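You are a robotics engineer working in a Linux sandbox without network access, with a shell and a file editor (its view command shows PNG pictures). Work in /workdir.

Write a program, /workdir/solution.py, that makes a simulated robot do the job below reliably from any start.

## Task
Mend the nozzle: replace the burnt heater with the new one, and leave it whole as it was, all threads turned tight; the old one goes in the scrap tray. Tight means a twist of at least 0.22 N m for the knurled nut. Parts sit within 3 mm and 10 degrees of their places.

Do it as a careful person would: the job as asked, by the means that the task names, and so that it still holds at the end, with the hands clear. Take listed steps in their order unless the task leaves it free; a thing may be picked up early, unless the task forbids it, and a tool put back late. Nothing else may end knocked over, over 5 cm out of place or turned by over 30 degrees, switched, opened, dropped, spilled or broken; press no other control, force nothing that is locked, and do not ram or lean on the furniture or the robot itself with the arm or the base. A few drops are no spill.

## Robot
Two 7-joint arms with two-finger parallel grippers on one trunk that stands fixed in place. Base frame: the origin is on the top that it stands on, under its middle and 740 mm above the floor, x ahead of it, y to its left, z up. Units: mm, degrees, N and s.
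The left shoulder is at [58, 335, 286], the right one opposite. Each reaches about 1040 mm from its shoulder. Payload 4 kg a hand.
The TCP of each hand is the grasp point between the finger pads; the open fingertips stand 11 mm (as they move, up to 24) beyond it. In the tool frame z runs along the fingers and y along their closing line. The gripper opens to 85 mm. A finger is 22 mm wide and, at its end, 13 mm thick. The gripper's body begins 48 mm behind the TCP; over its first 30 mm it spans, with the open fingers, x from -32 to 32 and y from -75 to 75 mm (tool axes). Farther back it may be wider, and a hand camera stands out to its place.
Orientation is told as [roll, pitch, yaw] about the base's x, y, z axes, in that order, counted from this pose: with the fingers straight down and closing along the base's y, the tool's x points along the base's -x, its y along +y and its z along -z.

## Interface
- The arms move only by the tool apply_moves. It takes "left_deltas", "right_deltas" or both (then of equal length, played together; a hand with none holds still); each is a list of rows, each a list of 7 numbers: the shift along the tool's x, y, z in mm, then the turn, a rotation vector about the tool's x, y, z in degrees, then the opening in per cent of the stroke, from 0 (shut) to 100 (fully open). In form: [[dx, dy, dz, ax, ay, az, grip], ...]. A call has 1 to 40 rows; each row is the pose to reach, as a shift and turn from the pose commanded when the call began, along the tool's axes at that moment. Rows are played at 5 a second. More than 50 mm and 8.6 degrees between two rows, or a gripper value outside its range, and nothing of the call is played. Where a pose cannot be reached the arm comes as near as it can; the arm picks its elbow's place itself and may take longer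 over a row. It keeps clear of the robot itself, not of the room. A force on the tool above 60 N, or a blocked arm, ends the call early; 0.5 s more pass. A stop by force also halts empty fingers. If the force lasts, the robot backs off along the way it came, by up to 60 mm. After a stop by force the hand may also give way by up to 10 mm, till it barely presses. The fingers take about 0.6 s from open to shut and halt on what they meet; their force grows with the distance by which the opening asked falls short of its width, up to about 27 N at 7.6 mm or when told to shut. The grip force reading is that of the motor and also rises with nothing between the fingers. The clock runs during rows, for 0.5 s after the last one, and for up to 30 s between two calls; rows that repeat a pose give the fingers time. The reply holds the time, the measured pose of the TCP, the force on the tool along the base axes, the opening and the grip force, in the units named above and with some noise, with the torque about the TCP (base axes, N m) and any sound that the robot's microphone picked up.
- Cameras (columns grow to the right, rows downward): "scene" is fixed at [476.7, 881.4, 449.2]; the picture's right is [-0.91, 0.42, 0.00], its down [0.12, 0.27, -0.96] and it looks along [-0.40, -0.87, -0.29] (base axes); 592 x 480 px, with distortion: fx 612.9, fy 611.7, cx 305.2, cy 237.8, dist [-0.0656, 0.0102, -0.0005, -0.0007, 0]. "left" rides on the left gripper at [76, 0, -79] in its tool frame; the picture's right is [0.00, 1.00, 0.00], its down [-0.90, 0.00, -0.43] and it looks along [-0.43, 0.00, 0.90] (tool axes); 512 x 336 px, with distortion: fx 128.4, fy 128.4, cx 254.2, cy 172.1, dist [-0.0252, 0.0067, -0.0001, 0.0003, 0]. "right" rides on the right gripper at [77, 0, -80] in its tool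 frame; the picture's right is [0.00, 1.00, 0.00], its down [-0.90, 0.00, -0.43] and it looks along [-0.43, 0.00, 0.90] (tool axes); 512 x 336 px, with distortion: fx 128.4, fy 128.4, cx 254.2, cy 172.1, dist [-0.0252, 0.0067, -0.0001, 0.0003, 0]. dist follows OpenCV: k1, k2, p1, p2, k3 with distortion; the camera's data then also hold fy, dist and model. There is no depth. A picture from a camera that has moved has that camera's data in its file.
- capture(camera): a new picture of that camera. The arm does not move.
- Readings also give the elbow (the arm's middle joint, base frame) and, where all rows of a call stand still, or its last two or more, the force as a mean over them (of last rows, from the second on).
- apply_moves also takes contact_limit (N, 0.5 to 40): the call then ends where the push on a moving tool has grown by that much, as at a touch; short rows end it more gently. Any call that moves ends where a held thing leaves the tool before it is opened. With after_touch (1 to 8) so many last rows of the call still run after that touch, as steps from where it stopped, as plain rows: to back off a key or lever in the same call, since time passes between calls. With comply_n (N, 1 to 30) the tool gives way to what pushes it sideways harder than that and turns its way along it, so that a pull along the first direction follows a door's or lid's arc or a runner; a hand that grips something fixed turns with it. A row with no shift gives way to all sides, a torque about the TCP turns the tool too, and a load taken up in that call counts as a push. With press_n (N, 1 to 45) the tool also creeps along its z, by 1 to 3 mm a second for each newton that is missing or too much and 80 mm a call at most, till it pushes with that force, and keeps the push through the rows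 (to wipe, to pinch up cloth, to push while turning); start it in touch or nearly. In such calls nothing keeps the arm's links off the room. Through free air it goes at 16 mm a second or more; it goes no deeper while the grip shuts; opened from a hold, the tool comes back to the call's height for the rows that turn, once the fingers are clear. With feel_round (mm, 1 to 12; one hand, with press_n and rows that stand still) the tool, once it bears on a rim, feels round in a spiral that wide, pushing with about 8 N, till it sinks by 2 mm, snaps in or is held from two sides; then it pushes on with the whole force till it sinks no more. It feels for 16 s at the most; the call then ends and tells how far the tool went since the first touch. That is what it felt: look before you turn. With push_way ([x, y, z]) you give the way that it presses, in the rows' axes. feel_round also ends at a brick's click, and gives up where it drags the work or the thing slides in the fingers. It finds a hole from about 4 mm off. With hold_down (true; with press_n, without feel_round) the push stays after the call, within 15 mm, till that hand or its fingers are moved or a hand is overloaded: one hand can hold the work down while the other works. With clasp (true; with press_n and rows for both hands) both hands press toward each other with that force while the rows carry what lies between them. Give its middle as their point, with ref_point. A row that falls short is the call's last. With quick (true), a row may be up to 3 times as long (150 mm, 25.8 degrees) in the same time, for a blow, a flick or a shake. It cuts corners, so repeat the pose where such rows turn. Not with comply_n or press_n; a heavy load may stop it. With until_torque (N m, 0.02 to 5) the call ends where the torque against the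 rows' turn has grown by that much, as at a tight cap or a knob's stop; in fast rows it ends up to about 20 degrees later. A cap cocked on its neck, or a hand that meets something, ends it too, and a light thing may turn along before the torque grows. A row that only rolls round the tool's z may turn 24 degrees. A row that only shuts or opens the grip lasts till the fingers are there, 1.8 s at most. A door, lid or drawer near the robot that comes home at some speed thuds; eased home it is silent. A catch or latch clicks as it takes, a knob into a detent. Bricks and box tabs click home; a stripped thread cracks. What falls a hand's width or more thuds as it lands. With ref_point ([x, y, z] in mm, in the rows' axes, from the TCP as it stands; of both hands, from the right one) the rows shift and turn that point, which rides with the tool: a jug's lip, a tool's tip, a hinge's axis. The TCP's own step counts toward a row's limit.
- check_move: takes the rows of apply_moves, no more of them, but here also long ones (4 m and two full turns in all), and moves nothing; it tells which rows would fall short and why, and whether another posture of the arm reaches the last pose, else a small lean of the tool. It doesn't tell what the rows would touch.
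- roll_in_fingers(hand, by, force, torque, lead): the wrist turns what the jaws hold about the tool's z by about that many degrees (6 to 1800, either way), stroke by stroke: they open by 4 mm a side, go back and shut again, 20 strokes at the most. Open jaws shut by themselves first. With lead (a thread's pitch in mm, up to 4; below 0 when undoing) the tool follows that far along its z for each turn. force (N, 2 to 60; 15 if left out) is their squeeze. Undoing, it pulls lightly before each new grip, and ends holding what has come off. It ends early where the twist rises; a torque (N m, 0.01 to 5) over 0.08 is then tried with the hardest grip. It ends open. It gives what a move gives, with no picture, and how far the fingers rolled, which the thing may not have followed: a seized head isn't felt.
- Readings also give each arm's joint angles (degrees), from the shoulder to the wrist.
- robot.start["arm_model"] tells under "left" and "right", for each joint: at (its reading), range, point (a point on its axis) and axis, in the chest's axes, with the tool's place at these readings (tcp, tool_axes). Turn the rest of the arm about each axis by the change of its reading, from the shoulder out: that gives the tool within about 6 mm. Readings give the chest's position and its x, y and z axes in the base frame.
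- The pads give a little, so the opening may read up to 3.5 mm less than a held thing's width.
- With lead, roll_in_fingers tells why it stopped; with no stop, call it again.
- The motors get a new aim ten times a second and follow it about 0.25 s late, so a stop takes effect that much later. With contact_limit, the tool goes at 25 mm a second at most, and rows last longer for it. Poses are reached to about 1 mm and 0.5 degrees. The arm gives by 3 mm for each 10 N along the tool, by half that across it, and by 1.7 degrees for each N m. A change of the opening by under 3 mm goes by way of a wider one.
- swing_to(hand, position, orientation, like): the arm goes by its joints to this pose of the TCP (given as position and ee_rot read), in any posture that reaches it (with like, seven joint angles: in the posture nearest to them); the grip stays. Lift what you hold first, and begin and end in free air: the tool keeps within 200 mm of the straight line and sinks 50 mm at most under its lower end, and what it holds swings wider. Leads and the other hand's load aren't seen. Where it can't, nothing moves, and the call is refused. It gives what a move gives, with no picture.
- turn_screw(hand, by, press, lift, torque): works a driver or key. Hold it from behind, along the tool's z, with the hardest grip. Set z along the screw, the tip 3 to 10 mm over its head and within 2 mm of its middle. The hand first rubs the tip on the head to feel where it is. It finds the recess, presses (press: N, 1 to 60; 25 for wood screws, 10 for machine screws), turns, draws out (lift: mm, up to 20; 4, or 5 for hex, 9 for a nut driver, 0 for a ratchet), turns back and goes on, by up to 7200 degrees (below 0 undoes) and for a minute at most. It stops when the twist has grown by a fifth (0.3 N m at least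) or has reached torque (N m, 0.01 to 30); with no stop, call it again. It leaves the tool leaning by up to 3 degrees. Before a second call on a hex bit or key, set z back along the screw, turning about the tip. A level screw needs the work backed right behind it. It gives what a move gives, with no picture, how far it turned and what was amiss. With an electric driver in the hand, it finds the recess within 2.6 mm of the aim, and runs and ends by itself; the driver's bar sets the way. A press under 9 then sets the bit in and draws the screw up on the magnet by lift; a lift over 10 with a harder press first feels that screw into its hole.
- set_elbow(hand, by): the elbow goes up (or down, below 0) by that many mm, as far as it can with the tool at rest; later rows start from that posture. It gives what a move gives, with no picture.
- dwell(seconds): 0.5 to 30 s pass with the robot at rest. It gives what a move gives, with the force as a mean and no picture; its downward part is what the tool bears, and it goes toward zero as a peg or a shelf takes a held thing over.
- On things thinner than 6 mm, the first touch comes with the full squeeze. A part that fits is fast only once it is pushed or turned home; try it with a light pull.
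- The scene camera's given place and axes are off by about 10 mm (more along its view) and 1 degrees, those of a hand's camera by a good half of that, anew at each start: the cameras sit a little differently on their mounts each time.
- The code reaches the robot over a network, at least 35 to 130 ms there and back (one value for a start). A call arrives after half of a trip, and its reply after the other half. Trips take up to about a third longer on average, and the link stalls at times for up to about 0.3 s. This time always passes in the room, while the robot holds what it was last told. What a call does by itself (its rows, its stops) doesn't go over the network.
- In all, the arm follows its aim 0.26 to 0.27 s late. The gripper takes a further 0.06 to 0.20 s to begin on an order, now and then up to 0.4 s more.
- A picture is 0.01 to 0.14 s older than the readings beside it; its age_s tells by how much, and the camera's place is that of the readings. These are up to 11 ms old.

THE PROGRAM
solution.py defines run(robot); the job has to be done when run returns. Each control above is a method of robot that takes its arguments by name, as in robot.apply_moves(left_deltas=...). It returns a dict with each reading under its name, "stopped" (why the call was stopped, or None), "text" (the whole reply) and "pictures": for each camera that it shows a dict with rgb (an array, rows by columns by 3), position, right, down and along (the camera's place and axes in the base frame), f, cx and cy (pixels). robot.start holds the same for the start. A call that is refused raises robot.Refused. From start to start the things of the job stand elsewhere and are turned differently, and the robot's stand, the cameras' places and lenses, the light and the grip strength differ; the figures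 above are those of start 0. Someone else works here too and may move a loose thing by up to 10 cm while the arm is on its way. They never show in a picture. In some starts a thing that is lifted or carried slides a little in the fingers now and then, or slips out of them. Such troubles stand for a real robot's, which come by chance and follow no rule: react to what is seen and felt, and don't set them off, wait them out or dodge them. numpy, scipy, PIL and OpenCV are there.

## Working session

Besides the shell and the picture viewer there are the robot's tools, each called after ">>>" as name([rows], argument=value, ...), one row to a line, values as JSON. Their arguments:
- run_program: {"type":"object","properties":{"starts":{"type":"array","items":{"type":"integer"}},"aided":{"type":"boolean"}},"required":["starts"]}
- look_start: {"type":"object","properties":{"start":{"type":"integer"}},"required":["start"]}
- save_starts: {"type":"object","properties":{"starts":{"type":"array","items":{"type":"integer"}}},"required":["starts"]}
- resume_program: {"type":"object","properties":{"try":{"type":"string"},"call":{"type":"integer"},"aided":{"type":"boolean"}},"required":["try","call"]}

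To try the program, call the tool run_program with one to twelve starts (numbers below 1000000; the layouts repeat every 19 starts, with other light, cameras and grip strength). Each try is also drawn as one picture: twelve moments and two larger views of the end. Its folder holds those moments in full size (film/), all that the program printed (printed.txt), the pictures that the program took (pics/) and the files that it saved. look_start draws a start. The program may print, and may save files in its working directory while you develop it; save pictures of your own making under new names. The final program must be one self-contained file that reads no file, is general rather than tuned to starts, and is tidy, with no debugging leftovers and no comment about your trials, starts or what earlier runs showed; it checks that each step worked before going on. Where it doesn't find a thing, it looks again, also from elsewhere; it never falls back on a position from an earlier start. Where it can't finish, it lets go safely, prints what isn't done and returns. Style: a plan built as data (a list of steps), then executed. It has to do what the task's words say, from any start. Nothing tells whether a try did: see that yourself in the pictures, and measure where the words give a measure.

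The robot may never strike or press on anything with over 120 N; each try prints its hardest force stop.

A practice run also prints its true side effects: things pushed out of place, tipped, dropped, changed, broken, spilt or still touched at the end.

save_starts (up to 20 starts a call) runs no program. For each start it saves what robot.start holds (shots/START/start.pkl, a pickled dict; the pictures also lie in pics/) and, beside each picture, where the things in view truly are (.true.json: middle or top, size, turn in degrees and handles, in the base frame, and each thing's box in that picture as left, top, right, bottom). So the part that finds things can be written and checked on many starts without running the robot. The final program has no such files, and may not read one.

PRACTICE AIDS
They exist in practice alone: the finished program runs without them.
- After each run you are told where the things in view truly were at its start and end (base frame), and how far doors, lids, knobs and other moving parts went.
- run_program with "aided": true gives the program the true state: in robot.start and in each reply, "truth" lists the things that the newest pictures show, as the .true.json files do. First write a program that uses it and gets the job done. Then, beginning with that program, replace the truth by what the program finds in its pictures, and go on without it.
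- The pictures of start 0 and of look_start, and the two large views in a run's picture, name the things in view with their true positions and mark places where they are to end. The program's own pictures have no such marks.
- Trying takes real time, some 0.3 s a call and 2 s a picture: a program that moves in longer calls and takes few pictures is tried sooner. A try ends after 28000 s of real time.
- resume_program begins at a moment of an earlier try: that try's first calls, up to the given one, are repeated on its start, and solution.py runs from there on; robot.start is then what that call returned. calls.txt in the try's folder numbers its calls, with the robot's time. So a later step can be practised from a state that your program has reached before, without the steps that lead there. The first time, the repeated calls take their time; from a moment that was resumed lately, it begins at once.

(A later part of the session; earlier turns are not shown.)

```bash
cd /workdir && cat src/a_geom.py src/b_vision.py
```

```text
"""Mend the nozzle: swap its burnt heater for the new one and put it together again.

Lengths are in mm, angles in degrees, and poses are 4 x 4 matrices in the robot's base frame.
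"""
from collections import namedtuple
from itertools import islice, product

import cv2
import numpy as np
from scipy.spatial.transform import Rotation


class Trouble(Exception):
    """A step did not work out."""


# ---------------------------------------------------------------- geometry

def spin(axis, degrees):
    """Rotation about 'x', 'y' or 'z' as a pose; an array of angles gives an array of poses."""
    angle = np.radians(degrees)
    i, j = {'x': (1, 2), 'y': (2, 0), 'z': (0, 1)}[axis]
    pose = np.tile(np.eye(4), np.shape(angle) + (1, 1))
    pose[..., i, i] = pose[..., j, j] = np.cos(angle)
    pose[..., j, i] = np.sin(angle)
    pose[..., i, j] = -np.sin(angle)
    return pose


def at(x=0.0, y=0.0, z=0.0, yaw=0.0):
    """Upright pose at a point; arrays give an array of poses."""
    x, y, z, yaw = np.broadcast_arrays(x, y, z, yaw)
    pose = spin('z', yaw)
    pose[..., :3, 3] = np.stack([x, y, z], -1)
    return pose


def twist(step):
    """Pose from a shift and a rotation vector; rows of them give an array of poses."""
    step = np.asarray(step, float)
    pose = at(*step.T[:3])
    pose[..., :3, :3] = Rotation.from_rotvec(step[..., 3:], degrees=True).as_matrix()
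    return pose


def step_between(start, end):
    """Shift and rotation vector that lead from one pose to another, in the first one's axes."""
    relative = np.linalg.inv(start) @ end
    return np.r_[relative[:3, 3], Rotation.from_matrix(relative[:3, :3]).as_rotvec(degrees=True)]


def carry(pose, points):
    """Points given in a pose's frame, in the base frame."""
    return np.asarray(points, float) @ np.swapaxes(pose[..., :3, :3], -1, -2) + pose[..., None, :3, 3]


def place_of(pose):
    return pose[..., :3, 3]


def yaw_of(pose):
    """Heading of a pose, taken from its y axis so that a tilt about that axis leaves it alone."""
    return np.degrees(np.arctan2(-pose[..., 0, 1], pose[..., 1, 1]))


def raised(pose, height):
    return at(z=height) @ pose


def wrap(degrees):
    return (degrees + 180.0) % 360.0 - 180.0


def norm(vectors):
    return np.sqrt(dot(vectors, vectors))


def unit(vectors):
    return vectors / np.maximum(norm(vectors), 1e-9)[..., None]


def dot(a, b):
    return np.einsum('...i,...i->...', a, b)


def tool_pose(x, y, z, yaw, tilt=0.0):
    """Tool pointing down, its camera looking towards yaw; tilt leans the wrist that way."""
    return at(x, y, z, yaw) @ spin('y', tilt + 180.0)


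def tool_numbers(pose):
    """The inverse of tool_pose."""
    level = spin('z', -yaw_of(pose)) @ pose
    return np.r_[place_of(pose), yaw_of(pose), np.degrees(np.arctan2(-level[0, 2], -level[2, 2]))]


Solid = namedtuple('Solid', 'pose half radius')


def block(pose, low, high):
    low, high = np.array(low, float), np.array(high, float)
    return Solid(pose @ at(*(low + high) / 2), (high - low) / 2, 0.0)


def drum(pose, radius, bottom, top):
    return Solid(pose @ at(z=(bottom + top) / 2), np.array([0, 0, (top - bottom) / 2]), radius)


def rod(start, end, radius):
    start, end = np.array(start, float), np.array(end, float)
    x, y, z = end - start
    pose = at(*start, np.degrees(np.arctan2(y, x))) @ spin('y', np.degrees(np.arctan2(np.hypot(x, y), z)))
    return drum(pose, radius, 0, norm(end - start))


def placed(solids, pose):
    return [solid._replace(pose=pose @ solid.pose) for solid in solids]


def distance_to(solids, points):
    """Distance from each point to the nearest solid, negative inside."""
    def corner(a, b):
        return np.sqrt(np.maximum(a, 0) ** 2 + np.maximum(b, 0) ** 2) + np.minimum(np.maximum(a, b), 0)

    poses, half, radius = (np.array(column, np.float32) for column in zip(*solids))
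    frames = np.linalg.inv(poses)
    flat = np.reshape(points, (-1, 3)).astype(np.float32).T
    x, y, z = (np.abs(frames[:, k, :3] @ flat + frames[:, k, 3:]) - half[:, k, None] for k in range(3))
    return corner(corner(x, y) - radius[:, None], z).min(0).reshape(np.shape(points)[:-1])


# ---------------------------------------------------------------- the robot's body

STROKE = 85.0
UPPER_ARM, FOREARM, HAND = 420.8, 314.3, 309.5
FINGERS_DOWN, CAMERA = spin('y', 180.0), at(76, 0, -79)
MAST = [drum(at(), 48, 0, 95), block(at(), (-112, -30, 90), (70, 30, 116)),
        rod((0, 0, 110), (-190, 0, 1000), 19)]


def fingertip(width):
    """How far the fingertips stand beyond the TCP at this opening."""
    return 57.15 * np.sqrt(1 - (width / 114.3 - 0.103) ** 2) - 32.85


def hand_balls(width):
    """Balls (x, y, z, radius) in the tool frame that cover the hand at this opening."""
    tip, half = fingertip(width), width / 2
    finger = [(-5, half + 6, tip - 7, 8), (5, half + 6, tip - 7, 8), (0, half + 6, tip - 20, 13),
              (0, half + 9, tip - 35, 15), (0, half + 16, tip - 52, 19), (0, 57, -64, 29), (52, 22, -168, 26)]
    body = [(0, 0, -z, 43) for z in (88, 125, 165, 205, 245, 280)]
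    cameras = [(80, -14, -90, 22), (80, 14, -90, 22), (55, 0, -108, 14), (-38, 0, -100, 25)]
    return np.array(finger + [(x, -y, z, r) for x, y, z, r in finger] + body + cameras, float)


def posture(shoulder, poses, swivel=0.0):
    """Joint angles, elbows and wrists for tool poses, the elbow swung from upright by swivel."""
    side = np.sign(shoulder[1])
    wrist = place_of(poses) - HAND * poses[..., :3, 2]
    span = norm(wrist - shoulder)[..., None]
    out = (wrist - shoulder) / span
    up = unit(np.array([0, 0, 1.0]) - out[..., 2:] * out)
    up = np.cos(np.radians(swivel)) * up + np.sin(np.radians(swivel)) * np.cross(out, up)
    along = np.clip((UPPER_ARM ** 2 - FOREARM ** 2 + span ** 2) / (2 * span), -UPPER_ARM + 0.01, UPPER_ARM - 0.01)
    upper = along * out + np.sqrt(UPPER_ARM ** 2 - along ** 2) * up
    lower = wrist - shoulder - upper

    def aim(frame, direction, prefer):
        """Roll and bend that point a frame's z along a direction, the roll within 90 degrees of prefer."""
        x, y, z = np.moveaxis(np.einsum('...ji,...j->...i', frame[..., :3, :3], direction), -1, 0)
        roll, bend = np.degrees(np.arctan2(y, x)), np.degrees(np.arctan2(np.hypot(x, y), z))
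        flip = np.abs(wrap(roll - prefer)) > 90 if prefer is not None else False
        roll, bend = wrap(roll + 180 * flip), np.where(flip, -bend, bend)
        return frame @ spin('z', roll) @ spin('y', bend), roll, bend

    frame, q1, q2 = aim(np.eye(4), upper, np.degrees(np.arctan2(out[..., 1], out[..., 0])))
    frame, q3, q4 = aim(frame, lower, None)
    frame, q5, q6 = aim(frame, poses[..., :3, 2], 0.0)
    q7 = wrap(yaw_of(np.swapaxes(frame, -1, -2) @ poses) - 180)
    joints = np.stack([-side * q1, q2, side * q3, q4, side * q5, q6, side * q7], -1)
    return joints, shoulder + upper, wrist


def joint_room(joints):
    """Degrees left to the nearest joint's comfortable limit."""
    limits = np.array([165, 100, 165, 143, 165, 112, 150])
    return np.minimum(np.min(limits - np.abs(joints), -1), joints[..., 3] - 20)


def arm_solids(shoulder, elbow, tool):
    wrist = place_of(tool @ at(z=-HAND))
    joints = [drum(at(*point), radius, -radius, radius) for point, radius in ((elbow, 62), (wrist, 52))]
    return joints + [rod(shoulder, elbow, 52), rod(elbow, wrist, 48), drum(tool, 45, -HAND, -60)]


def finger_solids(tool, width):
    tip, half = fingertip(width), width / 2
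    finger = [block(at(), (-13, half - 1, tip - 45), (13, half + 15, tip + 2)),
              block(at(), (-21, half + 3, -60), (21, half + 35, tip - 36))]
    return placed(finger + placed(finger, at(yaw=180)) + [block(at(), (-32, -70, -80), (32, 70, -48))], tool)


def hand_solids(tool, width):
    return [block(tool, (-62, -75, -185), (105, 75, -45)),
            block(tool, (-15, -width / 2 - 25, -50), (15, width / 2 + 25, fingertip(width)))]


def pedestal(shoulder):
    foot = at(*shoulder[:2])
    return [drum(foot, 47, 0, 230), block(foot, (-56, -26, 0), (0, 26, 135)), drum(foot, 53, 230, 330)]


# ---------------------------------------------------------------- pictures

def ramp(values, low, high):
    return np.clip((values - low) / (high - low), 0, 1)


class View:
    """A picture, sorted by colour, with its camera's pose and what of the robot may block its sight."""

    def __init__(self, camera, picture, mount, blockers):
        self.camera, self.picture, self.blockers = camera, picture, blockers
        frame = at(*picture['position'])
        frame[:3, :3] = np.transpose([picture[axis] for axis in ('right', 'down', 'along')])
        self.frame = frame @ mount
        rgb = picture['rgb'].astype(np.float32)
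        self.rgb = rgb / np.median(rgb[:len(rgb) // 2 + 20].reshape(-1, 3), 0).clip(20)
        red, green, blue = cv2.split(self.rgb)
        bright = self.rgb.max(-1)
        shades = {'blue': blue - np.maximum(red, green),
                  'red': red - np.maximum(green, blue) - np.maximum(green - blue, 0),
                  'yellow': np.minimum(red, green) - blue}
        self.maps = {name: ramp(shade / (bright + 0.15), 0.1, 0.3) for name, shade in shades.items()}
        colourless = 1 - np.max(list(self.maps.values()), 0)
        self.maps['black'] = ramp(bright, 0.65, 0.4)
        self.maps['white'] = 2 * self.rgb.min(-1)
        self.maps['dark'] = -2 * np.log(self.rgb.mean(-1) + 0.05)
        self.maps['steel'] = colourless * ramp(bright, 1.0, 0.6) * ramp(bright, 0.2, 0.35)

    def pixels(self, points):
        """Columns and rows of points given in the camera's frame, and which of them are in the picture."""
        picture, depth = self.picture, np.maximum(points[..., 2], 1)
        k1, k2, p1, p2, k3 = (float(k) for k in picture['dist'])
        x, y = points[..., 0] / depth, points[..., 1] / depth
        r2 = np.minimum(x * x + y * y, 9)
        stretch = 1 + r2 * (k1 + r2 * (k2 + r2 * k3))
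        u = float(picture['f']) * (x * stretch + 2 * p1 * x * y + p2 * (r2 + 2 * x * x)) + float(picture['cx'])
        v = float(picture['fy']) * (y * stretch + 2 * p2 * x * y + p1 * (r2 + 2 * y * y)) + float(picture['cy'])
        rows, columns = self.rgb.shape[:2]
        return u, v, (depth > 20) & (u > 1) & (u < columns - 2) & (v > 1) & (v < rows - 2)


def sample(image, pixels):
    u, v = (np.float32(along) for along in pixels[:2])
    return cv2.remap(image, u, v, cv2.INTER_LINEAR, borderMode=cv2.BORDER_REPLICATE)


def in_sight(eyes, points, solids):
    """Which points no solid hides from their eyes."""
    way = eyes - points
    steps = np.minimum.outer(np.r_[4:160:6, 160:700:18], norm(way) - 30)
    return np.min(distance_to(solids, points + steps[..., None] * unit(way)), 0) > -1.0


def blobs(views, colour, size, centre, reach):
    """Points at the centre's height where the views show a patch of a colour and size, the clearest first."""
    steps = np.arange(-reach, reach + 1, 5.0)
    grid = centre + np.stack(np.broadcast_arrays(steps[:, None], steps, 0), -1)
    tint = 0.0
    for view in views:
        pixels = view.pixels(carry(np.linalg.inv(view.frame), grid))
        tint = tint + sample(view.maps[colour], pixels) * pixels[2]
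    patch = cv2.GaussianBlur(tint, (0, 0), size / 8) - cv2.GaussianBlur(tint, (0, 0), size / 4)
    peaks = (patch == cv2.dilate(patch, np.ones((7, 7)))) & (patch > 0.02)
    return grid[peaks][np.argsort(-patch[peaks])]


# ---------------------------------------------------------------- matching shapes to pictures

Prism = namedtuple('Prism', 'pose rim normals height colour')
Model = namedtuple('Model', 'prisms hiding')
UP = np.array([0, 0, 1.0])


def round_prism(radius, bottom, top, colour, count=28):
    normals = spin('z', np.arange(count) * 360 / count)[:, :3, 0]
    return Prism(at(z=bottom), radius * normals, normals, top - bottom, colour)


def box_prism(low, high, colour, pose=np.eye(4), count=7):
    half, sides = np.subtract(high, low) / 2, spin('z', np.arange(0, 360, 90))[:, :3]
    rim = [(side[:, 0] + share * side[:, 1]) * half for side in sides for share in np.linspace(-0.8, 0.8, count)]
    return Prism(pose @ at(*(low + half)[:2], low[2]), np.array(rim), sides[..., 0].repeat(count, 0), 2 * half[2], colour)


def edges(prism, eyes):
    """For each eye: points on a prism's edges, unit steps outwards across the sight, and the edges' kinds.

    The kind is the number of faces seen at the edge: 0 for a hidden one, 1 on the outline and 2 inside it.
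    A prism without height is a shape on a surface, seen from above only.
    """
    eyes = eyes[:, None]
    side_seen = (dot(eyes - prism.rim, prism.normals) > 0).astype(int) * bool(prism.height)
    along = np.cross(UP, prism.normals)
    pieces = [(prism.rim + prism.height * UP, along, side_seen + (eyes[..., 2] > prism.height))]
    if prism.height:
        pieces.append((prism.rim, along, side_seen + (eyes[..., 2] < 0)))
    radius = norm(prism.rim)
    if np.ptp(radius) < 0.01 and prism.height > 20:
        distance = np.maximum(norm(eyes[..., :2]), radius[0])
        turn = np.arctan2(eyes[..., 1], eyes[..., 0]) + np.repeat([1, -1], 5) * np.arccos(radius[0] / distance)
        flanks = radius[0] * np.stack([np.cos(turn), np.sin(turn), 0 * turn], -1)
        pieces.append((flanks + np.tile(np.linspace(0.1, 0.9, 5), 2)[:, None] * prism.height * UP, UP,
                       (distance > radius[0] + 9) + np.zeros(10, int)))
    kinds = np.hstack([kind for *_, kind in pieces])
    points, along = (np.hstack([np.broadcast_to(piece[k], piece[2].shape + (3,)) for piece in pieces]) for k in (0, 1))
    across = unit(np.cross(points - eyes, along))
    return points, across * np.sign(dot(across, points - prism.height / 2 * UP))[..., None], kinds


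def match(model, poses, view, solids, scale=0.0, by_colour=0.0, mounts=np.eye(4)):
    """How well a model agrees with a view at each pose: the summed agreement of its edge points, and their weight.

    Each point compares the picture a step (scale, in mm) inside the edge with that a step outside,
    by plain contrast and, to the share by_colour, by the prism's colour. Solids hide points as for the first pose.
    """
    total = weight = 0.0
    solids = solids + placed(model.hiding, poses[0]) + view.blockers
    for prism in model.prisms:
        to_camera = np.linalg.inv(view.frame @ mounts) @ poses @ prism.pose
        eyes = place_of(np.linalg.inv(to_camera))
        points, outward, kinds = edges(prism, eyes)
        step = outward * np.maximum(scale, 0.8 * to_camera[:, 2, 3] / view.picture['f'])[:, None, None]
        inner, outer = view.pixels(carry(to_camera, points - step)), view.pixels(carry(to_camera, points + step))
        first = poses[0] @ prism.pose
        weights = np.array([0, 1, 0.5 * (1 - by_colour)])[kinds] * outer[2]
        weights *= in_sight(carry(first, eyes[:1]), carry(first, points[0]), solids)
        contrast = norm(sample(view.rgb, inner) - sample(view.rgb, outer))
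        agreement = contrast / (contrast + 0.25)
        if prism.colour and by_colour:
            tint = sample(view.maps[prism.colour], inner) - sample(view.maps[prism.colour], outer)
            agreement += by_colour * (kinds == 1) * (np.clip(tint, -1, 1) - agreement)
        total, weight = total + np.sum(weights * agreement, -1), weight + np.sum(weights, -1)
    return np.array([total, weight])


def climb(score, spread, rounds, count):
    """Search for the best offsets by sampling ever more narrowly round the best ones so far.

    score(offsets, progress) rates the rows of offsets; the first row is the present guess.
    """
    chance, mean, cover = np.random.default_rng(0), np.zeros(len(spread)), np.diag(np.square(spread))
    weights = np.log((count // 4 + 1) / np.arange(1, count // 4 + 1))
    weights /= weights.sum()
    for progress in np.linspace(0, 1, rounds):
        steps = chance.multivariate_normal(0 * mean, cover, count // 2)
        steps = np.vstack([0 * mean, steps, -steps])
        best = steps[np.argsort(-score(mean + steps, progress))[:len(weights)]]
        mean, cover = mean + weights @ best, 0.3 * cover + 0.7 * (weights * best.T) @ best
    return mean


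def fit(model, pose, views, solids, doubt, about, mount_doubt=(0,) * 6):
    """Refine a pose, and the mount of the views' camera. Returns both.

    The doubts tell how far each may be off, as a shift and a turn: the pose in the frame given as about.
    """
    spread = np.r_[doubt, mount_doubt].astype(float)
    free = np.count_nonzero(spread)

    def moved(offsets):
        return about @ twist(offsets[..., :6]) @ np.linalg.inv(about) @ pose, twist(offsets[..., 6:])

    def score(offsets, progress):
        poses, mounts = moved(offsets)
        scale = 1.2 * max(*doubt[:3], *mount_doubt[:3]) * max(0, 1 - 2 * progress) ** 1.5
        by_colour = float(np.interp(progress, (0.3, 0.6), (0.8, 0)))
        agreement = sum(match(model, poses, view, solids, scale, by_colour, mounts)[0] for view in views)
        return agreement - 0.25 * np.sum(np.square(offsets / np.maximum(spread, 1e-3)), -1)

    return moved(climb(score, spread, 8 + 3 * free, 22 * free))


def rating(model, pose, views, solids, mount=np.eye(4)):
    """How clearly the views show a model at a pose, from 0 to 1; it counts for less when little is in sight."""
    total, weight = sum(match(model, pose[None], view, solids, 1.5, 0.5, mount) for view in views)[:, 0]
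    return total / (weight + 6)


def find(model, stances, views, solids, centre, comb):
    """Search for a model that rests in one of the stances. Returns its rating and pose.

    It is tried at patches of its colour, and everywhere within the distance comb of a centre.
    """
    body = model.prisms[0]
    size, middles = norm(body.rim).mean(), place_of(stances @ body.pose @ at(z=body.height / 2))
    shifts = size / 4 * np.array([(x, y, 0) for x in (0, -1, 1, -2, 2) for y in (0, -1, 1, -2, 2)])
    centre = np.r_[centre[:2], middles[0, 2]]
    patches = blobs(views, body.colour, size, centre, 600)[:40]
    grid = 1.25 * size * np.array([(x, y, 0) for x in range(-9, 10) for y in range(-9, 10)])
    hints = np.vstack([patches[distance_to(solids, patches) > 0][:10], centre + grid[norm(grid) < comb]])
    guesses = []
    for hint in hints[distance_to(solids, hints) > 0]:
        poses = np.concatenate(at(*(hint + shifts[:, None] - middles).T[:2]) @ stances[:, None])
        totals = sum(match(model, poses, view, solids, size / 5, 0.8)[0] for view in (views[-3:] if comb else views))
        guesses.append((totals.max(), poses[np.argmax(totals)]))
    found = [(0.0, None)]
    for _, pose in sorted(guesses, key=lambda guess: -guess[0])[:3]:
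        middle = at(*place_of(pose @ body.pose @ at(z=body.height / 2)))
        pose, _ = fit(model, pose, views, solids, (size / 6, size / 6, 0, 0, 0, 7 * (len(stances) > 1)), middle)
        found.append((rating(model, pose, views, solids), pose))
    return max(found, key=lambda guess: guess[0])
```

```bash
cd /workdir && cat src/c_things.py src/d_arm.py
```

```text
# ---------------------------------------------------------------- the things of the job

POST_TOP = 152.0
PLATE, TRAY, TRAY_FLOOR = (50.0, 60.0, 12.0), (75.0, 60.0, 30.0), 4.0
PLUG_REACH = 44.0
HOLE_ROWS = (35.0, 46.3)
PITCH, THREAD_TURN, NUT_HOME = 1.5, 1470.0, 119.0


class Thing:
    """A thing on the bench: how it looks, how it may rest, the solids to keep clear of, and where it is."""

    def __init__(self, name, model, shape, place='bench'):
        self.name, self.model, self.shape, self.place = name, model, shape, place
        self.stances = at(yaw=np.arange(0, 360, 15))
        self.pose, self.lost = None, True

    @property
    def fallen(self):
        return self.pose[2, 2] < 0.5

    def middle(self, pose):
        body = self.model.prisms[0]
        return place_of(pose @ body.pose @ at(z=body.height / 2))


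def nozzle():
    """The post on its blue plate, x towards the fork that takes the heater's plug."""
    plate = (-PLATE[0], -PLATE[1], 0), PLATE
    flange, fork = drum(at(), 29, 0, 50), block(at(), (0, -14, 42), (42, 14, 66))
    stack = [drum(at(), 25.5, 50, 118), drum(at(), 18.5, 119, 135), drum(at(), 11, 135, POST_TOP)]
    model = Model([box_prism(*plate, 'blue'), round_prism(25.8, 110, 118.6, 'red', 36)], [flange, fork] + stack)
    return Thing('nozzle', model, [block(at(), *plate), flange, fork, drum(at(), 15, 0, POST_TOP)], 'post')


def scrap_tray():
    x, y, z = TRAY
    walls = [block(at(yaw=turn), (long - 4, -short, 0), (long, short, z))
             for turn, long, short in ((0, x, y), (90, y, x), (180, x, y), (270, y, x))]
    return Thing('scrap tray', Model([box_prism((-x, -y, 0), TRAY, 'red')], []), walls)


def leaflet():
    """The leaning board with its blue picture, and the stores behind it; the origin is mid-foot, y points back."""
    face = spin('x', 62)
    model = Model([box_prism((65, 18, 0), (188, 125, 0), 'blue', face),
                   box_prism((-210, 0, 0), (210, 297, 0), 'white', face, 9)], [])
    return Thing('leaflet', model, [block(face, (-216, 0, -40), (216, 306, 6)), block(at(), (-216, 0, 0), (216, 200, 10)),
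                                      block(at(), (-600, 150, 0), (600, 500, 270))])


class Part(Thing):
    """A round part that fits over the post. Its pose is the middle of its foot, x towards its plug or slot."""

    def __init__(self, name, radius, bore, height, seat, colour, key='', plug_colour='', place='post'):
        rim = height - 1.2  # the edges are rounded
        model = Model([round_prism(radius - 0.2, 0, rim, colour),
                       round_prism(bore, rim, rim, 'dark' * (colour == 'steel'), 20)], [])
        plug = [block(at(), (0, -8, 3), (PLUG_REACH, 8, 19))] * (key == 'plug')
        super().__init__(name, model, [drum(at(), radius, 0, height)] + plug, place)
        self.radius, self.height, self.seat, self.key = radius, height, seat, key
        self.plug_colour, self.tumbled = plug_colour, False
        self.reach, self.clear_opening = PLUG_REACH if plug else radius, 2 * radius + 22
        self.stances = np.concatenate([[at()], at(z=radius, yaw=np.arange(0, 180, 15)) @ spin('y', 90)])

    def balls(self, pose):
        """Balls that cover the part at a pose."""
        around = [(x * self.radius / 2, y * self.radius / 2, z) for x in (-1, 1) for y in (-1, 1)
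                  for z in (6, self.height - 6)]
        points = around + [(PLUG_REACH - 10, 0, 10)] * (self.key == 'plug')
        return np.c_[carry(pose, points), np.full(len(points), 12.0)]

    def plug_face(self, pose):
        """Model of that face of the plug which looks up at a pose."""
        face = max(at(z=11) @ spin('x', (0, 90, 180, 270)), key=lambda face: (pose @ face)[2, 2])
        return Model([box_prism((22, -8, 8), (37, 8, 8), self.plug_colour, face, 5)], [drum(at(), 21.5, 0, 50)])

    def end_over_end(self, pose):
        return pose @ at(z=self.height) @ spin('x', 180)

    def grip(self, tilt):
        """Tool pose that holds the part when it stands at the origin, the camera looking along x."""
        tip = fingertip(2 * self.radius)
        lowest = max(POST_TOP - 43 - tip - self.seat - 8 * abs(np.sin(np.radians(tilt))), 1.8)
        edge = 11.0 if tilt >= 0 else -11.0
        return tool_pose(edge * np.cos(np.radians(2 * tilt)), 0, lowest, 0, tilt) @ at(edge, 0, -tip)

    def fallen_frame(self):
        """Upright frame in which a quarter turn about y, from x to z, brings the fallen part nearer to standing."""
        x, y, _ = self.pose[:3, 0 if self.pose[2, 2] < -0.5 else 2]
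        return at(*self.middle(self.pose), np.degrees(np.arctan2(y, x)))

    def fallen_grip(self, turn, tilt):
        """Tool pose, in the frame of the fallen part, that holds it across near the end that is or will be up."""
        from_end = min(13, self.height / 2)
        point = place_of(self.pose @ at(z=from_end if self.pose[2, 2] < -0.5 else self.height - from_end))
        tool = tool_pose(*point, yaw_of(self.fallen_frame()) + turn, tilt) @ at(z=8 - fingertip(2 * self.radius))
        return np.linalg.inv(self.pose) @ tool

    def stance_after(self, turn):
        """The pose of the fallen part when it has been turned by 0 or 90 degrees and rests at the origin."""
        stance = spin('y', -turn) @ np.linalg.inv(self.fallen_frame()) @ self.pose
        return raised(stance, self.height / 2 if abs(stance[2, 2]) > 0.5 else self.radius)


def things_of_the_job():
    things = [nozzle(), scrap_tray(), leaflet(),
              Part('nut', 18.5, 12.6, 15.0, NUT_HOME + PITCH * THREAD_TURN / 360, 'yellow'),
              Part('ring', 26.0, 12.6, 9.0, 110.0, 'red'),
              Part('guard', 26.0, 21.8, 60.0, 50.0, 'steel', 'slot'),
              Part('burnt heater', 20.5, 15.5, 50.0, 50.0, 'black', 'plug'),
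              Part('new heater', 20.5, 15.5, 50.0, 50.0, 'yellow', 'plug', 'white', 'bench')]
    return {thing.name: thing for thing in things}


# ---------------------------------------------------------------- moving one arm

NO_ROUTE = 'there is no clear way'


def rows_between(start, end):
    """How many rows of a travel lie between poses given as polar numbers (see Arm.polar)."""
    out, around, up, turn, tilt = (end - start).T
    arc = np.maximum(start[..., 0], end[..., 0]) * np.radians(around)
    return np.maximum(np.sqrt(out ** 2 + up ** 2 + arc ** 2) / 30, np.hypot(around + turn, tilt) / 7.5)


class Arm:
    """One arm: its readings, its commanded pose, the part it holds and that part's pose in the tool frame."""

    def __init__(self, robot, name, readings):
        self.robot, self.name, self.readings = robot, name, readings
        x, y, _ = robot.start['arm_model'][name]['point'][0]
        self.shoulder = np.array([x, y, 0.0]) + robot.start['chest position']
        self.side = np.sign(y)
        self.aim = self.pose
        self.opening = STROKE
        self.part = self.hold = None

    def reading(self, what):
        return np.array(self.readings[f'{self.name}_{what}'], float)

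    @property
    def pose(self):
        pose = at(*self.reading('position'))
        pose[:3, :3] = Rotation.from_euler('xyz', self.reading('ee_rot'), degrees=True).as_matrix()
        return pose @ FINGERS_DOWN

    @property
    def width(self):
        return float(self.reading('grip_width'))

    @property
    def load(self):
        return [self.part.balls(self.hold)] if self.part else []

    @property
    def clear_width(self):
        """The opening for looking round."""
        return self.width if self.part else 65.0

    def grips(self, part):
        return -5 < self.width - 2 * part.radius < 2.5

    def rest_pose(self):
        return tool_pose(-30, self.side * 670, 450, 180 + self.side * 90)

    def rows(self, poses, openings):
        percent = np.clip(np.broadcast_to(openings, len(poses)) / STROKE * 100, 0, 100)
        rows, turn = [], np.zeros(3)
        for pose, grip in zip(poses, percent):
            shift, short = np.split(step_between(self.aim, pose), 2)
            turn = min(short, short - 360 * unit(short), key=lambda way: norm(way - turn))
            rows.append(np.r_[shift, turn, grip].tolist())
        return {f'{self.name}_deltas': rows}

    def play(self, poses, openings=None, **options):
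        """Run through the poses, one row each. Returns why the robot stopped early, or None."""
        openings = np.broadcast_to(self.opening if openings is None else openings, len(poses))
        for first in range(0, len(poses), 40):
            batch, grips = poses[first:first + 40], openings[first:first + 40]
            reply = self.robot.apply_moves(**self.rows(batch, grips), **options)
            self.readings.update(reply)
            stopped = reply['stopped']
            if not stopped and norm(place_of(self.pose) - place_of(batch[-1])) > 12:
                stopped = 'the arm fell short'
            if stopped:
                self.aim = self.aim_after_stop(batch, stopped)
                return stopped
            self.aim, self.opening = batch[-1], float(grips[-1])
        return None

    def aim_after_stop(self, poses, why):
        if "row's line" not in why:
            return self.pose
        ends = np.concatenate([[self.aim], poses])
        start, leg = place_of(ends[:-1]), np.diff(place_of(ends), axis=0)
        share = np.clip(dot(place_of(self.pose) - start, leg) / np.maximum(dot(leg, leg), 1e-9), 0, 1)
        row = np.argmin(norm(start + share[:, None] * leg - place_of(self.pose)))
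        return ends[row] @ twist(step_between(ends[row], ends[row + 1]) * share[row])

    def line(self, goal, mm=30.0, degrees=8.0):
        step = step_between(self.aim, goal)
        count = int(np.ceil(max(norm(step[:3]) / mm, norm(step[3:]) / degrees, 1)))
        return [self.aim @ twist(step * k / count) for k in range(1, count + 1)]

    def go(self, goal, mm=30.0, **options):
        """Straight move. Returns why the robot stopped early, or None."""
        return self.play(self.line(goal, mm), **options)

    def touch_down(self, goal):
        """Go down to a pose, and a little beyond, till something touches. Returns how far above the pose that is."""
        start = self.aim[2, 3] - goal[2, 3]
        heights = np.r_[np.arange(start - 2, 9, -5.0), np.arange(min(start - 1, 8), -15, -2.0)]
        self.play(at(z=heights) @ goal, contact_limit=5)
        return self.pose[2, 3] - goal[2, 3]

    def set_opening(self, width):
        self.play([self.aim] * 3, width)

    def let_go(self, width, retreat):
        self.part = None
        self.play([self.aim] * 3 + self.line(retreat, 15), width)

    def can_follow(self, poses, opening):
        poses = poses[::-1][::len(poses) // 40 + 1][::-1]
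        return 'fall short' not in self.robot.check_move(**self.rows(poses, opening))['text']

    def swing(self, goal):
        """Go by the joints to a pose, elbow up. Returns whether the arm got there."""
        angles = Rotation.from_matrix((goal @ FINGERS_DOWN)[:3, :3]).as_euler('xyz', degrees=True)
        try:
            reply = self.robot.swing_to(hand=self.name, position=place_of(goal).tolist(), orientation=angles.tolist(),
                                        like=posture(self.shoulder, goal)[0].tolist())
        except self.robot.Refused:
            return False
        self.readings.update(reply)
        arrived = not reply['stopped'] and norm(place_of(self.pose) - place_of(goal)) < 8
        self.aim = goal if arrived else self.pose
        return arrived

    def room(self, poses, width, solids, load=()):
        """Margin at each tool pose: clearance beyond the least allowed, or room in the joints."""
        joints, elbow, wrist = posture(self.shoulder, poses)
        hand = np.vstack([hand_balls(width), *load])
        points = carry(poses, hand[:, :3])
        high = hand[:, 2] < -55
        bench = np.min(points[..., high, 2] - hand[high, 3], -1)
        share = np.linspace(0, 1, 7)[:, None]
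        forearm = wrist[..., None, :] + share * (elbow - wrist)[..., None, :]
        upper_arm = elbow[..., None, :] + 0.7 * share * (self.shoulder - elbow)[..., None, :]
        points = np.concatenate([points, forearm], -2)
        gaps = distance_to(solids, points) - np.r_[hand[:, 3], np.full(7, 48)]
        others = [solid for solid in solids if norm((place_of(solid.pose) - self.shoulder)[:2]) > 40]
        clearance = np.minimum(np.min(gaps, -1), np.min(distance_to(others, upper_arm), -1) - 56)
        return np.minimum(np.minimum(clearance, bench - 8), 2 * joint_room(joints))

    def polar(self, pose):
        """A tool pose as seen from the shoulder: distance, bearing, height, turn of the wrist and tilt."""
        x, y, z, yaw, tilt = tool_numbers(pose) - np.r_[self.shoulder[:2], 0, 0, 0]
        bearing = np.degrees(np.arctan2(y, x))
        return np.array([np.hypot(x, y), bearing, z, wrap(yaw - bearing - 180), tilt])

    def path(self, corners, step=1.0):
        """Tool poses along the legs between corners given as polar numbers, so many rows apart."""
        numbers = []
        for start, end in zip(corners, corners[1:]):
            count = int(np.ceil(rows_between(start, end) / step))
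            numbers += [start + (end - start) * k / count for k in range(1, count + 1)]
        distance, bearing, z, turn, tilt = np.transpose(numbers or corners[-1:])
        x, y = self.shoulder[:2, None] + distance * [np.cos(np.radians(bearing)), np.sin(np.radians(bearing))]
        return tool_pose(x, y, z, bearing + 180 + turn, tilt)

    def routes(self, goal, width, solids):
        """Clear paths to a pose: plain ones over the top first, then those that a random search finds."""
        ends, load = np.array([self.aim, goal]), self.load
        room_at_ends = self.room(ends, width, solids, load)
        start, end = self.polar(self.aim), self.polar(goal)

        def clear(*corners):
            poses = self.path(corners, 0.4)
            away = norm(place_of(poses[:, None] - ends))
            needed = np.minimum(np.min(np.minimum(room_at_ends - 1.5, 8) + 0.08 * away, -1), 18)
            return np.all(self.room(poses, width, solids, load) >= needed)

        def shortened(corners):
            skip = next(k for k in range(len(corners) - 1, 0, -1) if k == 1 or clear(corners[0], corners[k]))
            return corners[:1] + (shortened(corners[skip:]) if skip < len(corners) - 1 else corners[-1:])

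        for level in min(start[2], end[2]) + np.array([0, 12, 35, 70, 110, 160, 220]):
            corners = [start, *(np.r_[e[:2], max(e[2], level), e[3:]] for e in (start, end)), end]
            if clear(*corners):
                yield self.path(corners)
        chance = np.random.default_rng(0)
        low, high = np.minimum(start, end) - (100, 20, 0, 60, 10), np.maximum(start, end) + (100, 20, 200, 60, 10)
        trees = [[start]], [[end]]
        for k in range(3000):
            own, other = trees[k % 2], trees[1 - k % 2]
            target = chance.uniform(low, high)
            branch = own[np.argmin(rows_between(np.array([b[-1] for b in own]), target))]
            tip = branch[-1] + (target - branch[-1]) * min(1, chance.uniform(1, 6) / rows_between(branch[-1], target))
            if clear(branch[-1], tip):
                own.append(branch + [tip])
                twig = other[np.argmin(rows_between(np.array([b[-1] for b in other]), tip))]
                if clear(tip, twig[-1]):
                    yield self.path(shortened((own[-1] + twig[::-1])[::1 - 2 * (k % 2)]))
                    trees = [[start]], [[end]]

    def travel(self, goal, solids, opening):
        """Go to a pose on a clear path, empty fingers taking the opening. Returns why it did not get there, or None."""
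        width, opening = (self.width, self.opening) if self.part else (max(self.width, opening), opening)
        for poses in islice(self.routes(goal, width, solids), 8):
            if self.can_follow(poses, opening):
                why = self.play(np.concatenate([poses[:-1], [goal, goal]]), opening)
                sunk = posture(self.shoulder, goal)[1][2] - self.reading('elbow')[2]
                if not why and sunk > 60:
                    self.readings.update(self.robot.set_elbow(hand=self.name, by=sunk))
                if np.abs(step_between(self.aim, self.pose)).max() > 2:
                    self.aim = self.pose
                return why
        return NO_ROUTE
```

```bash
cd /workdir && cat src/e_plan.py src/f_eyes.py
```

```text
# ---------------------------------------------------------------- the bench, and ways to move a part on it

YAWS = np.arange(0.0, 360.0, 10.0)
TILTS = np.array([0.0, 15.0, -15.0, 30.0, -30.0, 45.0, 60.0])
RIGHTING_GRIPS = [(0, 45), (0, 60), (180, -45), (180, -30)]
SHIFTING_GRIPS = [(turn, tilt) for turn in (0, 180) for tilt in (0, 15, -15, 30, -30, 45, -45)]
UNEXPLORED, LOOSE_THINGS = (block(at(), (-900, -900, 0), (900, 900, top)) for top in (275, 60))
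NO_WAY = -1000.0

Move = namedtuple('Move', 'score arm grip goal place')


def hover_height(pose, place):
    """How far a part has to rise from where it stands before it can go sideways."""
    return POST_TOP + 12 - pose[2, 3] if place == 'post' else 70.0


def merit(margin):
    return np.where(margin >= 1, np.minimum(margin, 24) + margin / 50, NO_WAY)


def best_of(moves, purpose):
    move = max(moves, key=lambda move: move.score, default=None)
    if move is None or move.score < NO_WAY / 2:
        raise Trouble(f'no arm has room to {purpose}')
    return move


class Bench:
    """What is known of the things on the bench, and of the room that they leave."""

    def __init__(self, arms):
        self.arms = arms
        self.worker = self.work_yaws = None
        self.things = things_of_the_job()
        self.tray, self.leaflet = self.things['scrap tray'], self.things['leaflet']
        self.bumps, self.barred = [], []

    @property
    def post(self):
        return self.things['nozzle'].pose

    @property
    def centre(self):
        """The foot of the post or, while that is unknown, a point before the robot."""
        return np.array([100.0, 0, 0]) if self.post is None else place_of(self.post)

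    def seat(self, part):
        return raised(self.post, part.seat)

    def by_post(self, point, within):
        return norm((point - self.centre)[:2]) < within

    def in_tray(self, part, pose):
        return np.all(np.abs(part.middle(np.linalg.inv(self.tray.pose) @ pose)[:2]) < TRAY[:2])

    def solids(self, without=None, over_post=False):
        """All that stands on the bench, but for one thing and, if asked, all that is on the post."""
        solids = MAST + self.bumps + [solid for arm in self.arms for solid in pedestal(arm.shoulder)]
        for thing in self.things.values():
            if not (thing is without or thing.lost or thing.place == 'hand' or (over_post and thing.place == 'post')):
                solids += placed(thing.shape, thing.pose)
        return solids

    def obstacles(self, arm, without=None, over_post=False):
        """The solids and the other arm, which is taken to be at rest."""
        other, = (a for a in self.arms if a is not arm)
        rest = other.rest_pose()
        resting = arm_solids(other.shoulder, posture(other.shoulder, rest)[1], rest) + hand_solids(rest, STROKE)
        return self.solids(without, over_post) + resting + [UNEXPLORED] * self.leaflet.lost

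    def unless_barred(self, arm, tools, margins):
        """The margins, made negative for poses like those that the arm has failed to reach."""
        for who, tool in self.barred:
            alike = (norm(place_of(tools - tool)[..., :2]) < 30) & (norm(norm((tools - tool)[..., :3, :3])) < 0.55)
            margins = np.where(alike & (who is arm), -1, margins)
        return margins

    def lookout(self, target, distance, used, arms):
        """A move to a pose from which a hand's camera sees a point, away from the camera places used so far."""
        tilts, further = TILTS[:5, None], np.array([0, 60, 160])[:, None, None]
        tools = tool_pose(*target, YAWS, tilts) @ at(z=-distance - further)
        eyes = place_of(tools @ CAMERA)
        novelty = np.min([norm(eyes - eye) / (distance + 110) for eye in used] + [np.full(eyes.shape[:3], 0.8)], 0)
        seen = in_sight(eyes, target + 0.3 * (eyes - target), self.solids())
        cost = 0.4 * np.abs(tilts) + 0.5 * further - 60 * (novelty + seen)
        moves = []
        for arm in arms:
            margins = arm.room(tools, arm.clear_width, self.obstacles(arm) + [LOOSE_THINGS], arm.load)
            scores = merit(self.unless_barred(arm, tools, margins) - 6) - cost - 30 * (arm is not self.worker)
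            moves.append(Move(scores.max(), arm, None, tools.reshape(-1, 4, 4)[np.argmax(scores)], None))
        return best_of(moves, 'look from another side')

    def margins(self, arm, part, tools, pose, place):
        """The arm's margin at tool poses that hold a part at about a pose, and on the way up from them."""
        heights = np.linspace(0, hover_height(pose, place), 3 + (place == 'post'))
        way_up = np.array([raised(tools, height) for height in heights])
        margins = arm.room(way_up, part.clear_opening, self.obstacles(arm, part, place == 'post')).min(0)
        return self.unless_barred(arm, tools, margins)

    def grip_scores(self, part, pose, place, arms, tilts):
        """How good each arm, tilt and yaw is for holding a part that stands at a pose."""
        scores = np.full((2, len(TILTS), len(YAWS)), NO_WAY)
        tools = at(*place_of(pose), YAWS) @ np.array([part.grip(tilt) for tilt in TILTS[:tilts]])[:, None]
        for arm in arms:
            cost = 0.3 * np.abs(TILTS[:tilts, None]) + 8 * (arm is not self.worker)
            scores[self.arms.index(arm), :tilts] = merit(self.margins(arm, part, tools, pose, place)) - cost
        return scores

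    def outline(self):
        """Hull of the feet of all that is known to stand on the bench."""
        circle = carry(spin('z', YAWS), [(1.0, 0, 0)])[:, 0]
        corners = np.array([(x, y, 0) for x in (-1, 1) for y in (-1, 1)])
        feet = [arm.shoulder + 47 * circle for arm in self.arms]
        feet += [48 * circle, carry(self.post, corners * PLATE), carry(self.tray.pose, corners * TRAY),
                 carry(self.leaflet.pose, corners * (210, 0, 0))]
        feet += [thing.middle(thing.pose) + 10 * circle for thing in self.things.values()
                 if isinstance(thing, Part) and thing.place == 'bench' and not thing.lost]
        return cv2.convexHull(np.vstack(feet)[:, :2].astype(np.float32))

    def spots(self, part, place):
        """Spots in the tray or on the bench where a part can stand, each with its cost, the best first."""
        if place == 'tray':
            return [(self.tray.pose @ at(x, y, TRAY_FLOOR), np.hypot(x, y) / 5) for x in (0, -20, 20) for y in (0, -6, 6)]
        steps = np.arange(-360, 361, 12.0)
        spots = carry(self.post, [(x, y, 0) for x in steps for y in steps])
        outline = self.outline()
        inside = np.array([cv2.pointPolygonTest(outline, (x, y), True) for x, y, _ in spots]) - part.radius
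        solids = self.solids(part) + [block(self.tray.pose, np.negative(TRAY), TRAY)]
        gap = np.min([distance_to(solids, spots + (0, 0, z)) for z in (3, 50, 100)], 0) - part.reach
        cost = 0.04 * norm(spots - self.centre) - 0.4 * np.minimum(gap, 32) - 0.2 * np.minimum(inside, 30)
        chosen = []
        for index in np.argsort(cost):
            if gap[index] > 10 and inside[index] > -20 and all(norm(spots[index] - spots[k]) > 30 for k in chosen):
                chosen.append(index)
        return [(at(*spots[index]), cost[index] - cost[chosen[0]]) for index in chosen[:45]]

    def settings_down(self, part, takings, place, stance, onward=()):
        """The moves begun as takings, ended in a stance at a place, with room there for one of the onward grips."""
        moves = []
        for spot, cost in self.spots(part, place):
            goals = spot @ at(yaw=YAWS) @ stance
            after = [self.margins(arm, part, goals @ grip, spot, place) for arm, grip in product(self.arms, onward)]
            for first, arm, grip, _, _ in takings:
                margins = np.minimum(self.margins(arm, part, goals @ grip, spot, place), np.max(after or [np.inf], 0))
                scores = merit(margins) - cost - np.abs(wrap(yaw_of(goals @ grip) - yaw_of(arm.aim))) / 90
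                score = min(scores.max(), first) + (scores.max() + first) / 10 - 5 * (arm is not self.worker)
                moves.append(Move(score, arm, grip, goals[np.argmax(scores)], place))
        return moves

    def move_from_hand(self, arm, place):
        """The best move for a part that is held already: to the tray if that is its place, or else to the bench."""
        part, taking = arm.part, Move(30, arm, np.linalg.inv(arm.hold), None, None)
        stance = part.stance_after(0) if part.fallen else np.eye(4)
        moves = [move._replace(score=move.score + 100 * (where == place))
                 for where in ['bench'] + ['tray'] * (place == 'tray')
                 for move in self.settings_down(part, [taking], where, stance)]
        return best_of(moves, f'put the {part.name} down')

    def righting_move(self, part):
        """The best move that turns a fallen part towards standing, or else takes it to where there is room for that."""
        righting, shifting = ([part.fallen_grip(*grip) for grip in grips] for grips in (RIGHTING_GRIPS, SHIFTING_GRIPS))
        moves = []
        for turn, grips, onward in (90, righting, []), (0, shifting, righting):
            takings = [Move(merit(self.margins(arm, part, part.pose @ grip, part.pose, 'bench')), arm, grip, None, None)
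                       for arm, grip in product(self.arms, grips)]
            takings = [taking for taking in takings if taking.score > 0]
            moves += self.settings_down(part, takings, 'bench', part.stance_after(turn), onward)
            if any(move.score > 0 for move in moves):
                break
        return best_of(moves, f'stand the {part.name} up')

    def goals(self, part, place):
        """Where the part may end, each with the scores of the grips there."""
        if place == 'post':
            scores = self.grip_scores(part, self.seat(part), place, [self.worker], 1)
            plug_hidden = np.interp(np.abs(wrap(YAWS - yaw_of(self.post))), (55, 56, 110), (-NO_WAY, 10, 0))
            return [(self.seat(part), scores - plug_hidden * (part.key == 'plug'))]
        arms, tilts = (self.arms, len(TILTS)) if place == 'tray' else ([self.worker], 1)
        return [(spot, self.grip_scores(part, spot, place, arms, tilts) - cost) for spot, cost in self.spots(part, place)]

    def next_move(self, part, place):
        """The best move that brings a part to its place, or else to a spot from which it can be brought there."""
        def hops(start, end):
            """Scores by turn of the part, arm, tilt and yaw at the start."""
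            turns = np.arange(len(YAWS))
            return np.array([np.minimum(start, np.roll(end, -k, -1)) - abs(wrap(YAWS[k])) / 90 for k in turns])

        def best(scores, goal, goal_place):
            turn, arm, tilt, yaw = np.unravel_index(np.argmax(scores), scores.shape)
            grip = spin('z', YAWS[yaw] - yaw_of(part.pose)) @ part.grip(TILTS[tilt])
            if not (keyed and goal_place == 'post'):
                goal = at(*place_of(goal), yaw_of(part.pose) + YAWS[turn])
            return Move(scores.max(), self.arms[arm], grip, goal, goal_place)

        if part.fallen:
            return self.righting_move(part)
        keyed = bool(part.key) and place == 'post'
        needed = round((yaw_of(self.post) - yaw_of(part.pose)) / 10) % len(YAWS)
        allowed = np.where(keyed & (np.arange(len(YAWS)) != needed), NO_WAY, 0.0)
        arms = [self.worker] if part.place == 'post' else self.arms
        start = self.grip_scores(part, part.pose, part.place, arms, len(TILTS))
        goals = self.goals(part, place)
        moves = [best(hops(start, end) + allowed[:, None, None, None], goal, place) for goal, end in goals]
        if max(move.score for move in moves) < 0:
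            ends = np.max([end for _, end in goals], 0)
            for spot, cost in self.spots(part, 'bench'):
                middle = self.grip_scores(part, spot, 'bench', self.arms, len(TILTS))
                onward = hops(middle, ends).max((1, 2, 3))
                onward = np.roll(onward[::-1], needed + 1) if keyed else np.full(len(YAWS), onward.max())
                first = hops(start, middle)
                both = np.minimum(first, onward[:, None, None, None]) + (first + onward[:, None, None, None]) / 10
                moves.append(best(both - cost / 2 - 14, spot, 'bench'))
        return best_of(moves, f'bring the {part.name} to the {place}')

    def choose_worker(self):
        """Take the arm with the most room at the post, and note the yaws through which it can turn there."""
        nut, home, runs = self.things['nut'], raised(self.post, NUT_HOME), []
        tools = at(*place_of(home), YAWS) @ nut.grip(0)
        for arm in self.arms:
            margins = np.minimum(self.margins(arm, nut, tools, home, 'post'), 40)
            runs += [(arm, first, np.roll(margins, -k)[:count])
                     for k, first in enumerate(YAWS) for count in range(6, 28)]
        self.worker, first, margins = max(runs, key=lambda run: np.sum(run[2]) if min(run[2]) >= 4 else min(run[2]))
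        if min(margins) < 1:
            raise Trouble('neither arm has room to work on the nozzle')
        self.work_yaws = first + YAWS[:len(margins)]


# ---------------------------------------------------------------- seeing the things

SEEN = 0.3
MOUNT_DOUBT = (4.5, 4.5, 4.5, 0.45, 0.45, 0.45)


class Eyes:
    """The cameras, how they are mounted, and the views taken since anything last moved."""

    def __init__(self, robot, bench):
        self.robot, self.bench = robot, bench
        self.mounts, self.views = {}, []

    def look(self, camera):
        blockers = []
        for arm in self.bench.arms:
            blockers += arm_solids(arm.shoulder, arm.reading('elbow'), arm.pose)
            blockers += (finger_solids if arm.name == camera else hand_solids)(arm.pose, arm.width)
        picture = self.robot.capture(camera=camera)['pictures'][camera]
        self.views.append(View(camera, picture, self.mounts.get(camera, np.eye(4)), blockers))

    def look_afresh(self, camera):
        self.views = []
        self.look(camera)

    def calibrate(self, camera, thing, doubt, needed):
        """Find how a camera is mounted from its views of a thing. Returns the thing's pose, refined within the doubt."""
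        views = [view for view in self.views if view.camera == camera]
        solids = self.bench.solids(thing)
        pose, mount = fit(thing.model, thing.pose, views, solids, doubt, thing.pose, MOUNT_DOUBT)
        if rating(thing.model, pose, views, solids, mount) < needed:
            return None
        for view in views:
            view.frame = view.frame @ mount
        self.mounts[camera] = self.mounts.get(camera, np.eye(4)) @ mount
        return pose

    def measure_nozzle(self, camera):
        """Find where exactly the nozzle stands and which way its fork points."""
        post = self.bench.things['nozzle']
        pose = self.calibrate(camera, post, (6, 6, 0, 0, 0, 3), 1.5 * SEEN)
        if pose is None:
            raise Trouble('the pictures of the nozzle do not agree')
        views = [view for view in self.views if view.camera == camera]
        post.pose = max(pose, pose @ at(yaw=180), key=lambda way: self.plate_shown(way, views))

    def plate_shown(self, pose, views):
        """How well the blue in the views agrees with the parts of the plate that the nozzle's fork leaves in sight."""
        points = carry(pose, [(x, y, PLATE[2]) for x in range(-45, 46, 5) for y in range(-55, 56, 5)])
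        hiding, total = placed(self.bench.things['nozzle'].model.hiding, pose), 0.0
        for view in views:
            blue = sample(view.maps['blue'], view.pixels(carry(np.linalg.inv(view.frame), points[None])))
            total += np.sum((blue - 0.5) * in_sight(place_of(view.frame), points, hiding + view.blockers))
        return total

    def nearest_views(self, pose):
        return sorted(self.views, key=lambda view: norm(place_of(view.frame - pose)))[:4]

    def with_plug(self, part, *poses):
        """That one of a heater's poses, turned about its axis, at which the views show its plug; None if in doubt."""
        views, solids = self.nearest_views(poses[0]), self.bench.solids(part)
        poses = np.concatenate([pose @ at(yaw=np.arange(0, 360, 5)) for pose in poses])
        tips = place_of(poses @ at(37, 0, 11))
        poses, tips = poses[tips[:, 2] > 3], tips[tips[:, 2] > 3]
        evidence = np.array([sum(match(part.plug_face(pose), pose[None], view, solids, 1.5, 0.8)[:, 0] for view in views)
                             for pose in poses]) @ (1, -0.2)
        best = np.argmax(evidence)
        if evidence[best] < evidence[norm(tips - tips[best]) > 20].max(initial=0) + 2:
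            return None
        return fit(part.plug_face(poses[best]), poses[best], views, solids, (0, 0, 0, 0, 0, 2.5), poses[best])[0]

    def holes_shown(self, guard, pose):
        """How much darker the views show a guard at a pose along its rows of holes than beside them."""
        normals = spin('z', np.arange(0, 360, 3))[:, :3, 0]
        heights = np.add.outer(np.add.outer((0, -5.5, 5.5), np.arange(-2, 2.5)), HOLE_ROWS)
        points = carry(pose, guard.radius * normals + heights[..., None, None] * UP)
        total = weight = 0.0
        for view in self.nearest_views(pose):
            eye, middle = place_of(view.frame), points[0, 2, 0]
            facing = dot(unit(eye - middle), normals @ pose[:3, :3].T)
            weights = (facing > 0.45) * in_sight(eye, middle, self.bench.solids(guard) + view.blockers)
            pixels = view.pixels(carry(np.linalg.inv(view.frame), points.reshape(-1, len(normals), 3)))
            row, below, above = np.log(sample(view.rgb, pixels).mean(-1) + 0.05).reshape(points.shape[:-1])
            weights = weights * pixels[2].all(0) / norm(eye - middle) ** 2
            total, weight = total + (np.minimum(below, above) - row) @ weights, weight + weights.sum()
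        return np.max(np.min(total, -1)) / (weight + 1e-4)

    def turned_right(self, part, pose):
        """A part's pose with its top and its plug where the views show them; None if they leave doubt."""
        ways = [pose, part.end_over_end(pose)][:1 + (part.tumbled or pose[2, 2] < 0.5)]
        if part.key == 'plug':
            return self.with_plug(part, *ways)
        if part.key == 'slot' and len(ways) > 1:
            shown = [self.holes_shown(part, way) for way in ways]
            return ways[np.argmax(shown)] if max(shown) > max(min(shown), 0) + 0.02 else None
        return pose

    def on_post(self, part):
        """The rating and pose of a part if it has dropped over the post."""
        solids = self.bench.solids(part)
        poses = at(*place_of(self.bench.post)[:2], np.arange(part.seat, POST_TOP - 10, 1.5), yaw_of(self.bench.post))
        pose = poses[np.argmax(sum(match(part.model, poses, view, solids, 1.5, 0.5)[0] for view in self.views))]
        return rating(part.model, pose, self.views, solids), pose

    def locate(self, thing, around):
        """Search the views for a lost thing, most of all round a point, and set its pose if they tell it.

        Returns where a part was glimpsed, or None.
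        """
        bench, last = self.bench, thing.pose
        grade, pose = find(thing.model, thing.stances, self.views, bench.solids(), around, 0 if last is None else 160)
        if not isinstance(thing, Part):
            thing.pose, thing.lost = (pose, False) if grade > SEEN else (last, True)
            return None
        place = 'bench' if pose is None or not bench.in_tray(thing, pose) else 'tray'
        if last is not None and bench.by_post(place_of(last), 25):
            grade, pose, place = max((grade, pose, place), (*self.on_post(thing), 'post'), key=lambda guess: guess[0])
        if grade < SEEN:
            return None
        if last is not None and pose[2, 2] > 0.5:
            pose = at(*place_of(pose), yaw_of(last))
        known = self.turned_right(thing, raised(pose, TRAY_FLOOR * (place == 'tray')))
        if known is not None and len(self.views) > 2:
            thing.pose, thing.place, thing.lost, thing.tumbled = known, place, False, False
        return thing.middle(pose)

    def confirm(self, thing):
        """Correct a thing's pose by the newest views. Returns whether they show it about there."""
        if self.views[-1].camera not in self.mounts:
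            return self.calibrate(self.views[-1].camera, thing, np.zeros(6), SEEN) is not None
        solids, turnable = self.bench.solids(thing), thing is self.bench.tray or thing.fallen
        doubt = (3.5, 3.5, 0, 0, 0, 5 * turnable)
        pose, _ = fit(thing.model, thing.pose, self.views, solids, doubt, at(*thing.middle(thing.pose)))
        if rating(thing.model, pose, self.views, solids) < SEEN:
            return False
        turned = self.with_plug(thing, pose) if thing.name == 'new heater' and not thing.fallen else None
        thing.pose = pose if turned is None else turned
        return True

    def check_hold(self, arm):
        """See how a part sits in the fingers, and correct the arm's hold if it has slid."""
        self.look_afresh(arm.name)
        part, tool = arm.part, arm.pose
        pads = tool @ at(z=fingertip(arm.width) - 8)
        expected = tool @ arm.hold
        pose, _ = fit(part.model, expected, self.views, [], (1.5, 0, 5, 0, 2.5, 0), pads)
        if rating(part.model, pose, self.views, []) < max(1.2 * rating(part.model, expected, self.views, []), SEEN):
            pose = expected
        turned = self.with_plug(part, pose) if part.name == 'new heater' and not part.fallen else None
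        arm.hold = np.linalg.inv(tool) @ (pose if turned is None else turned)
```

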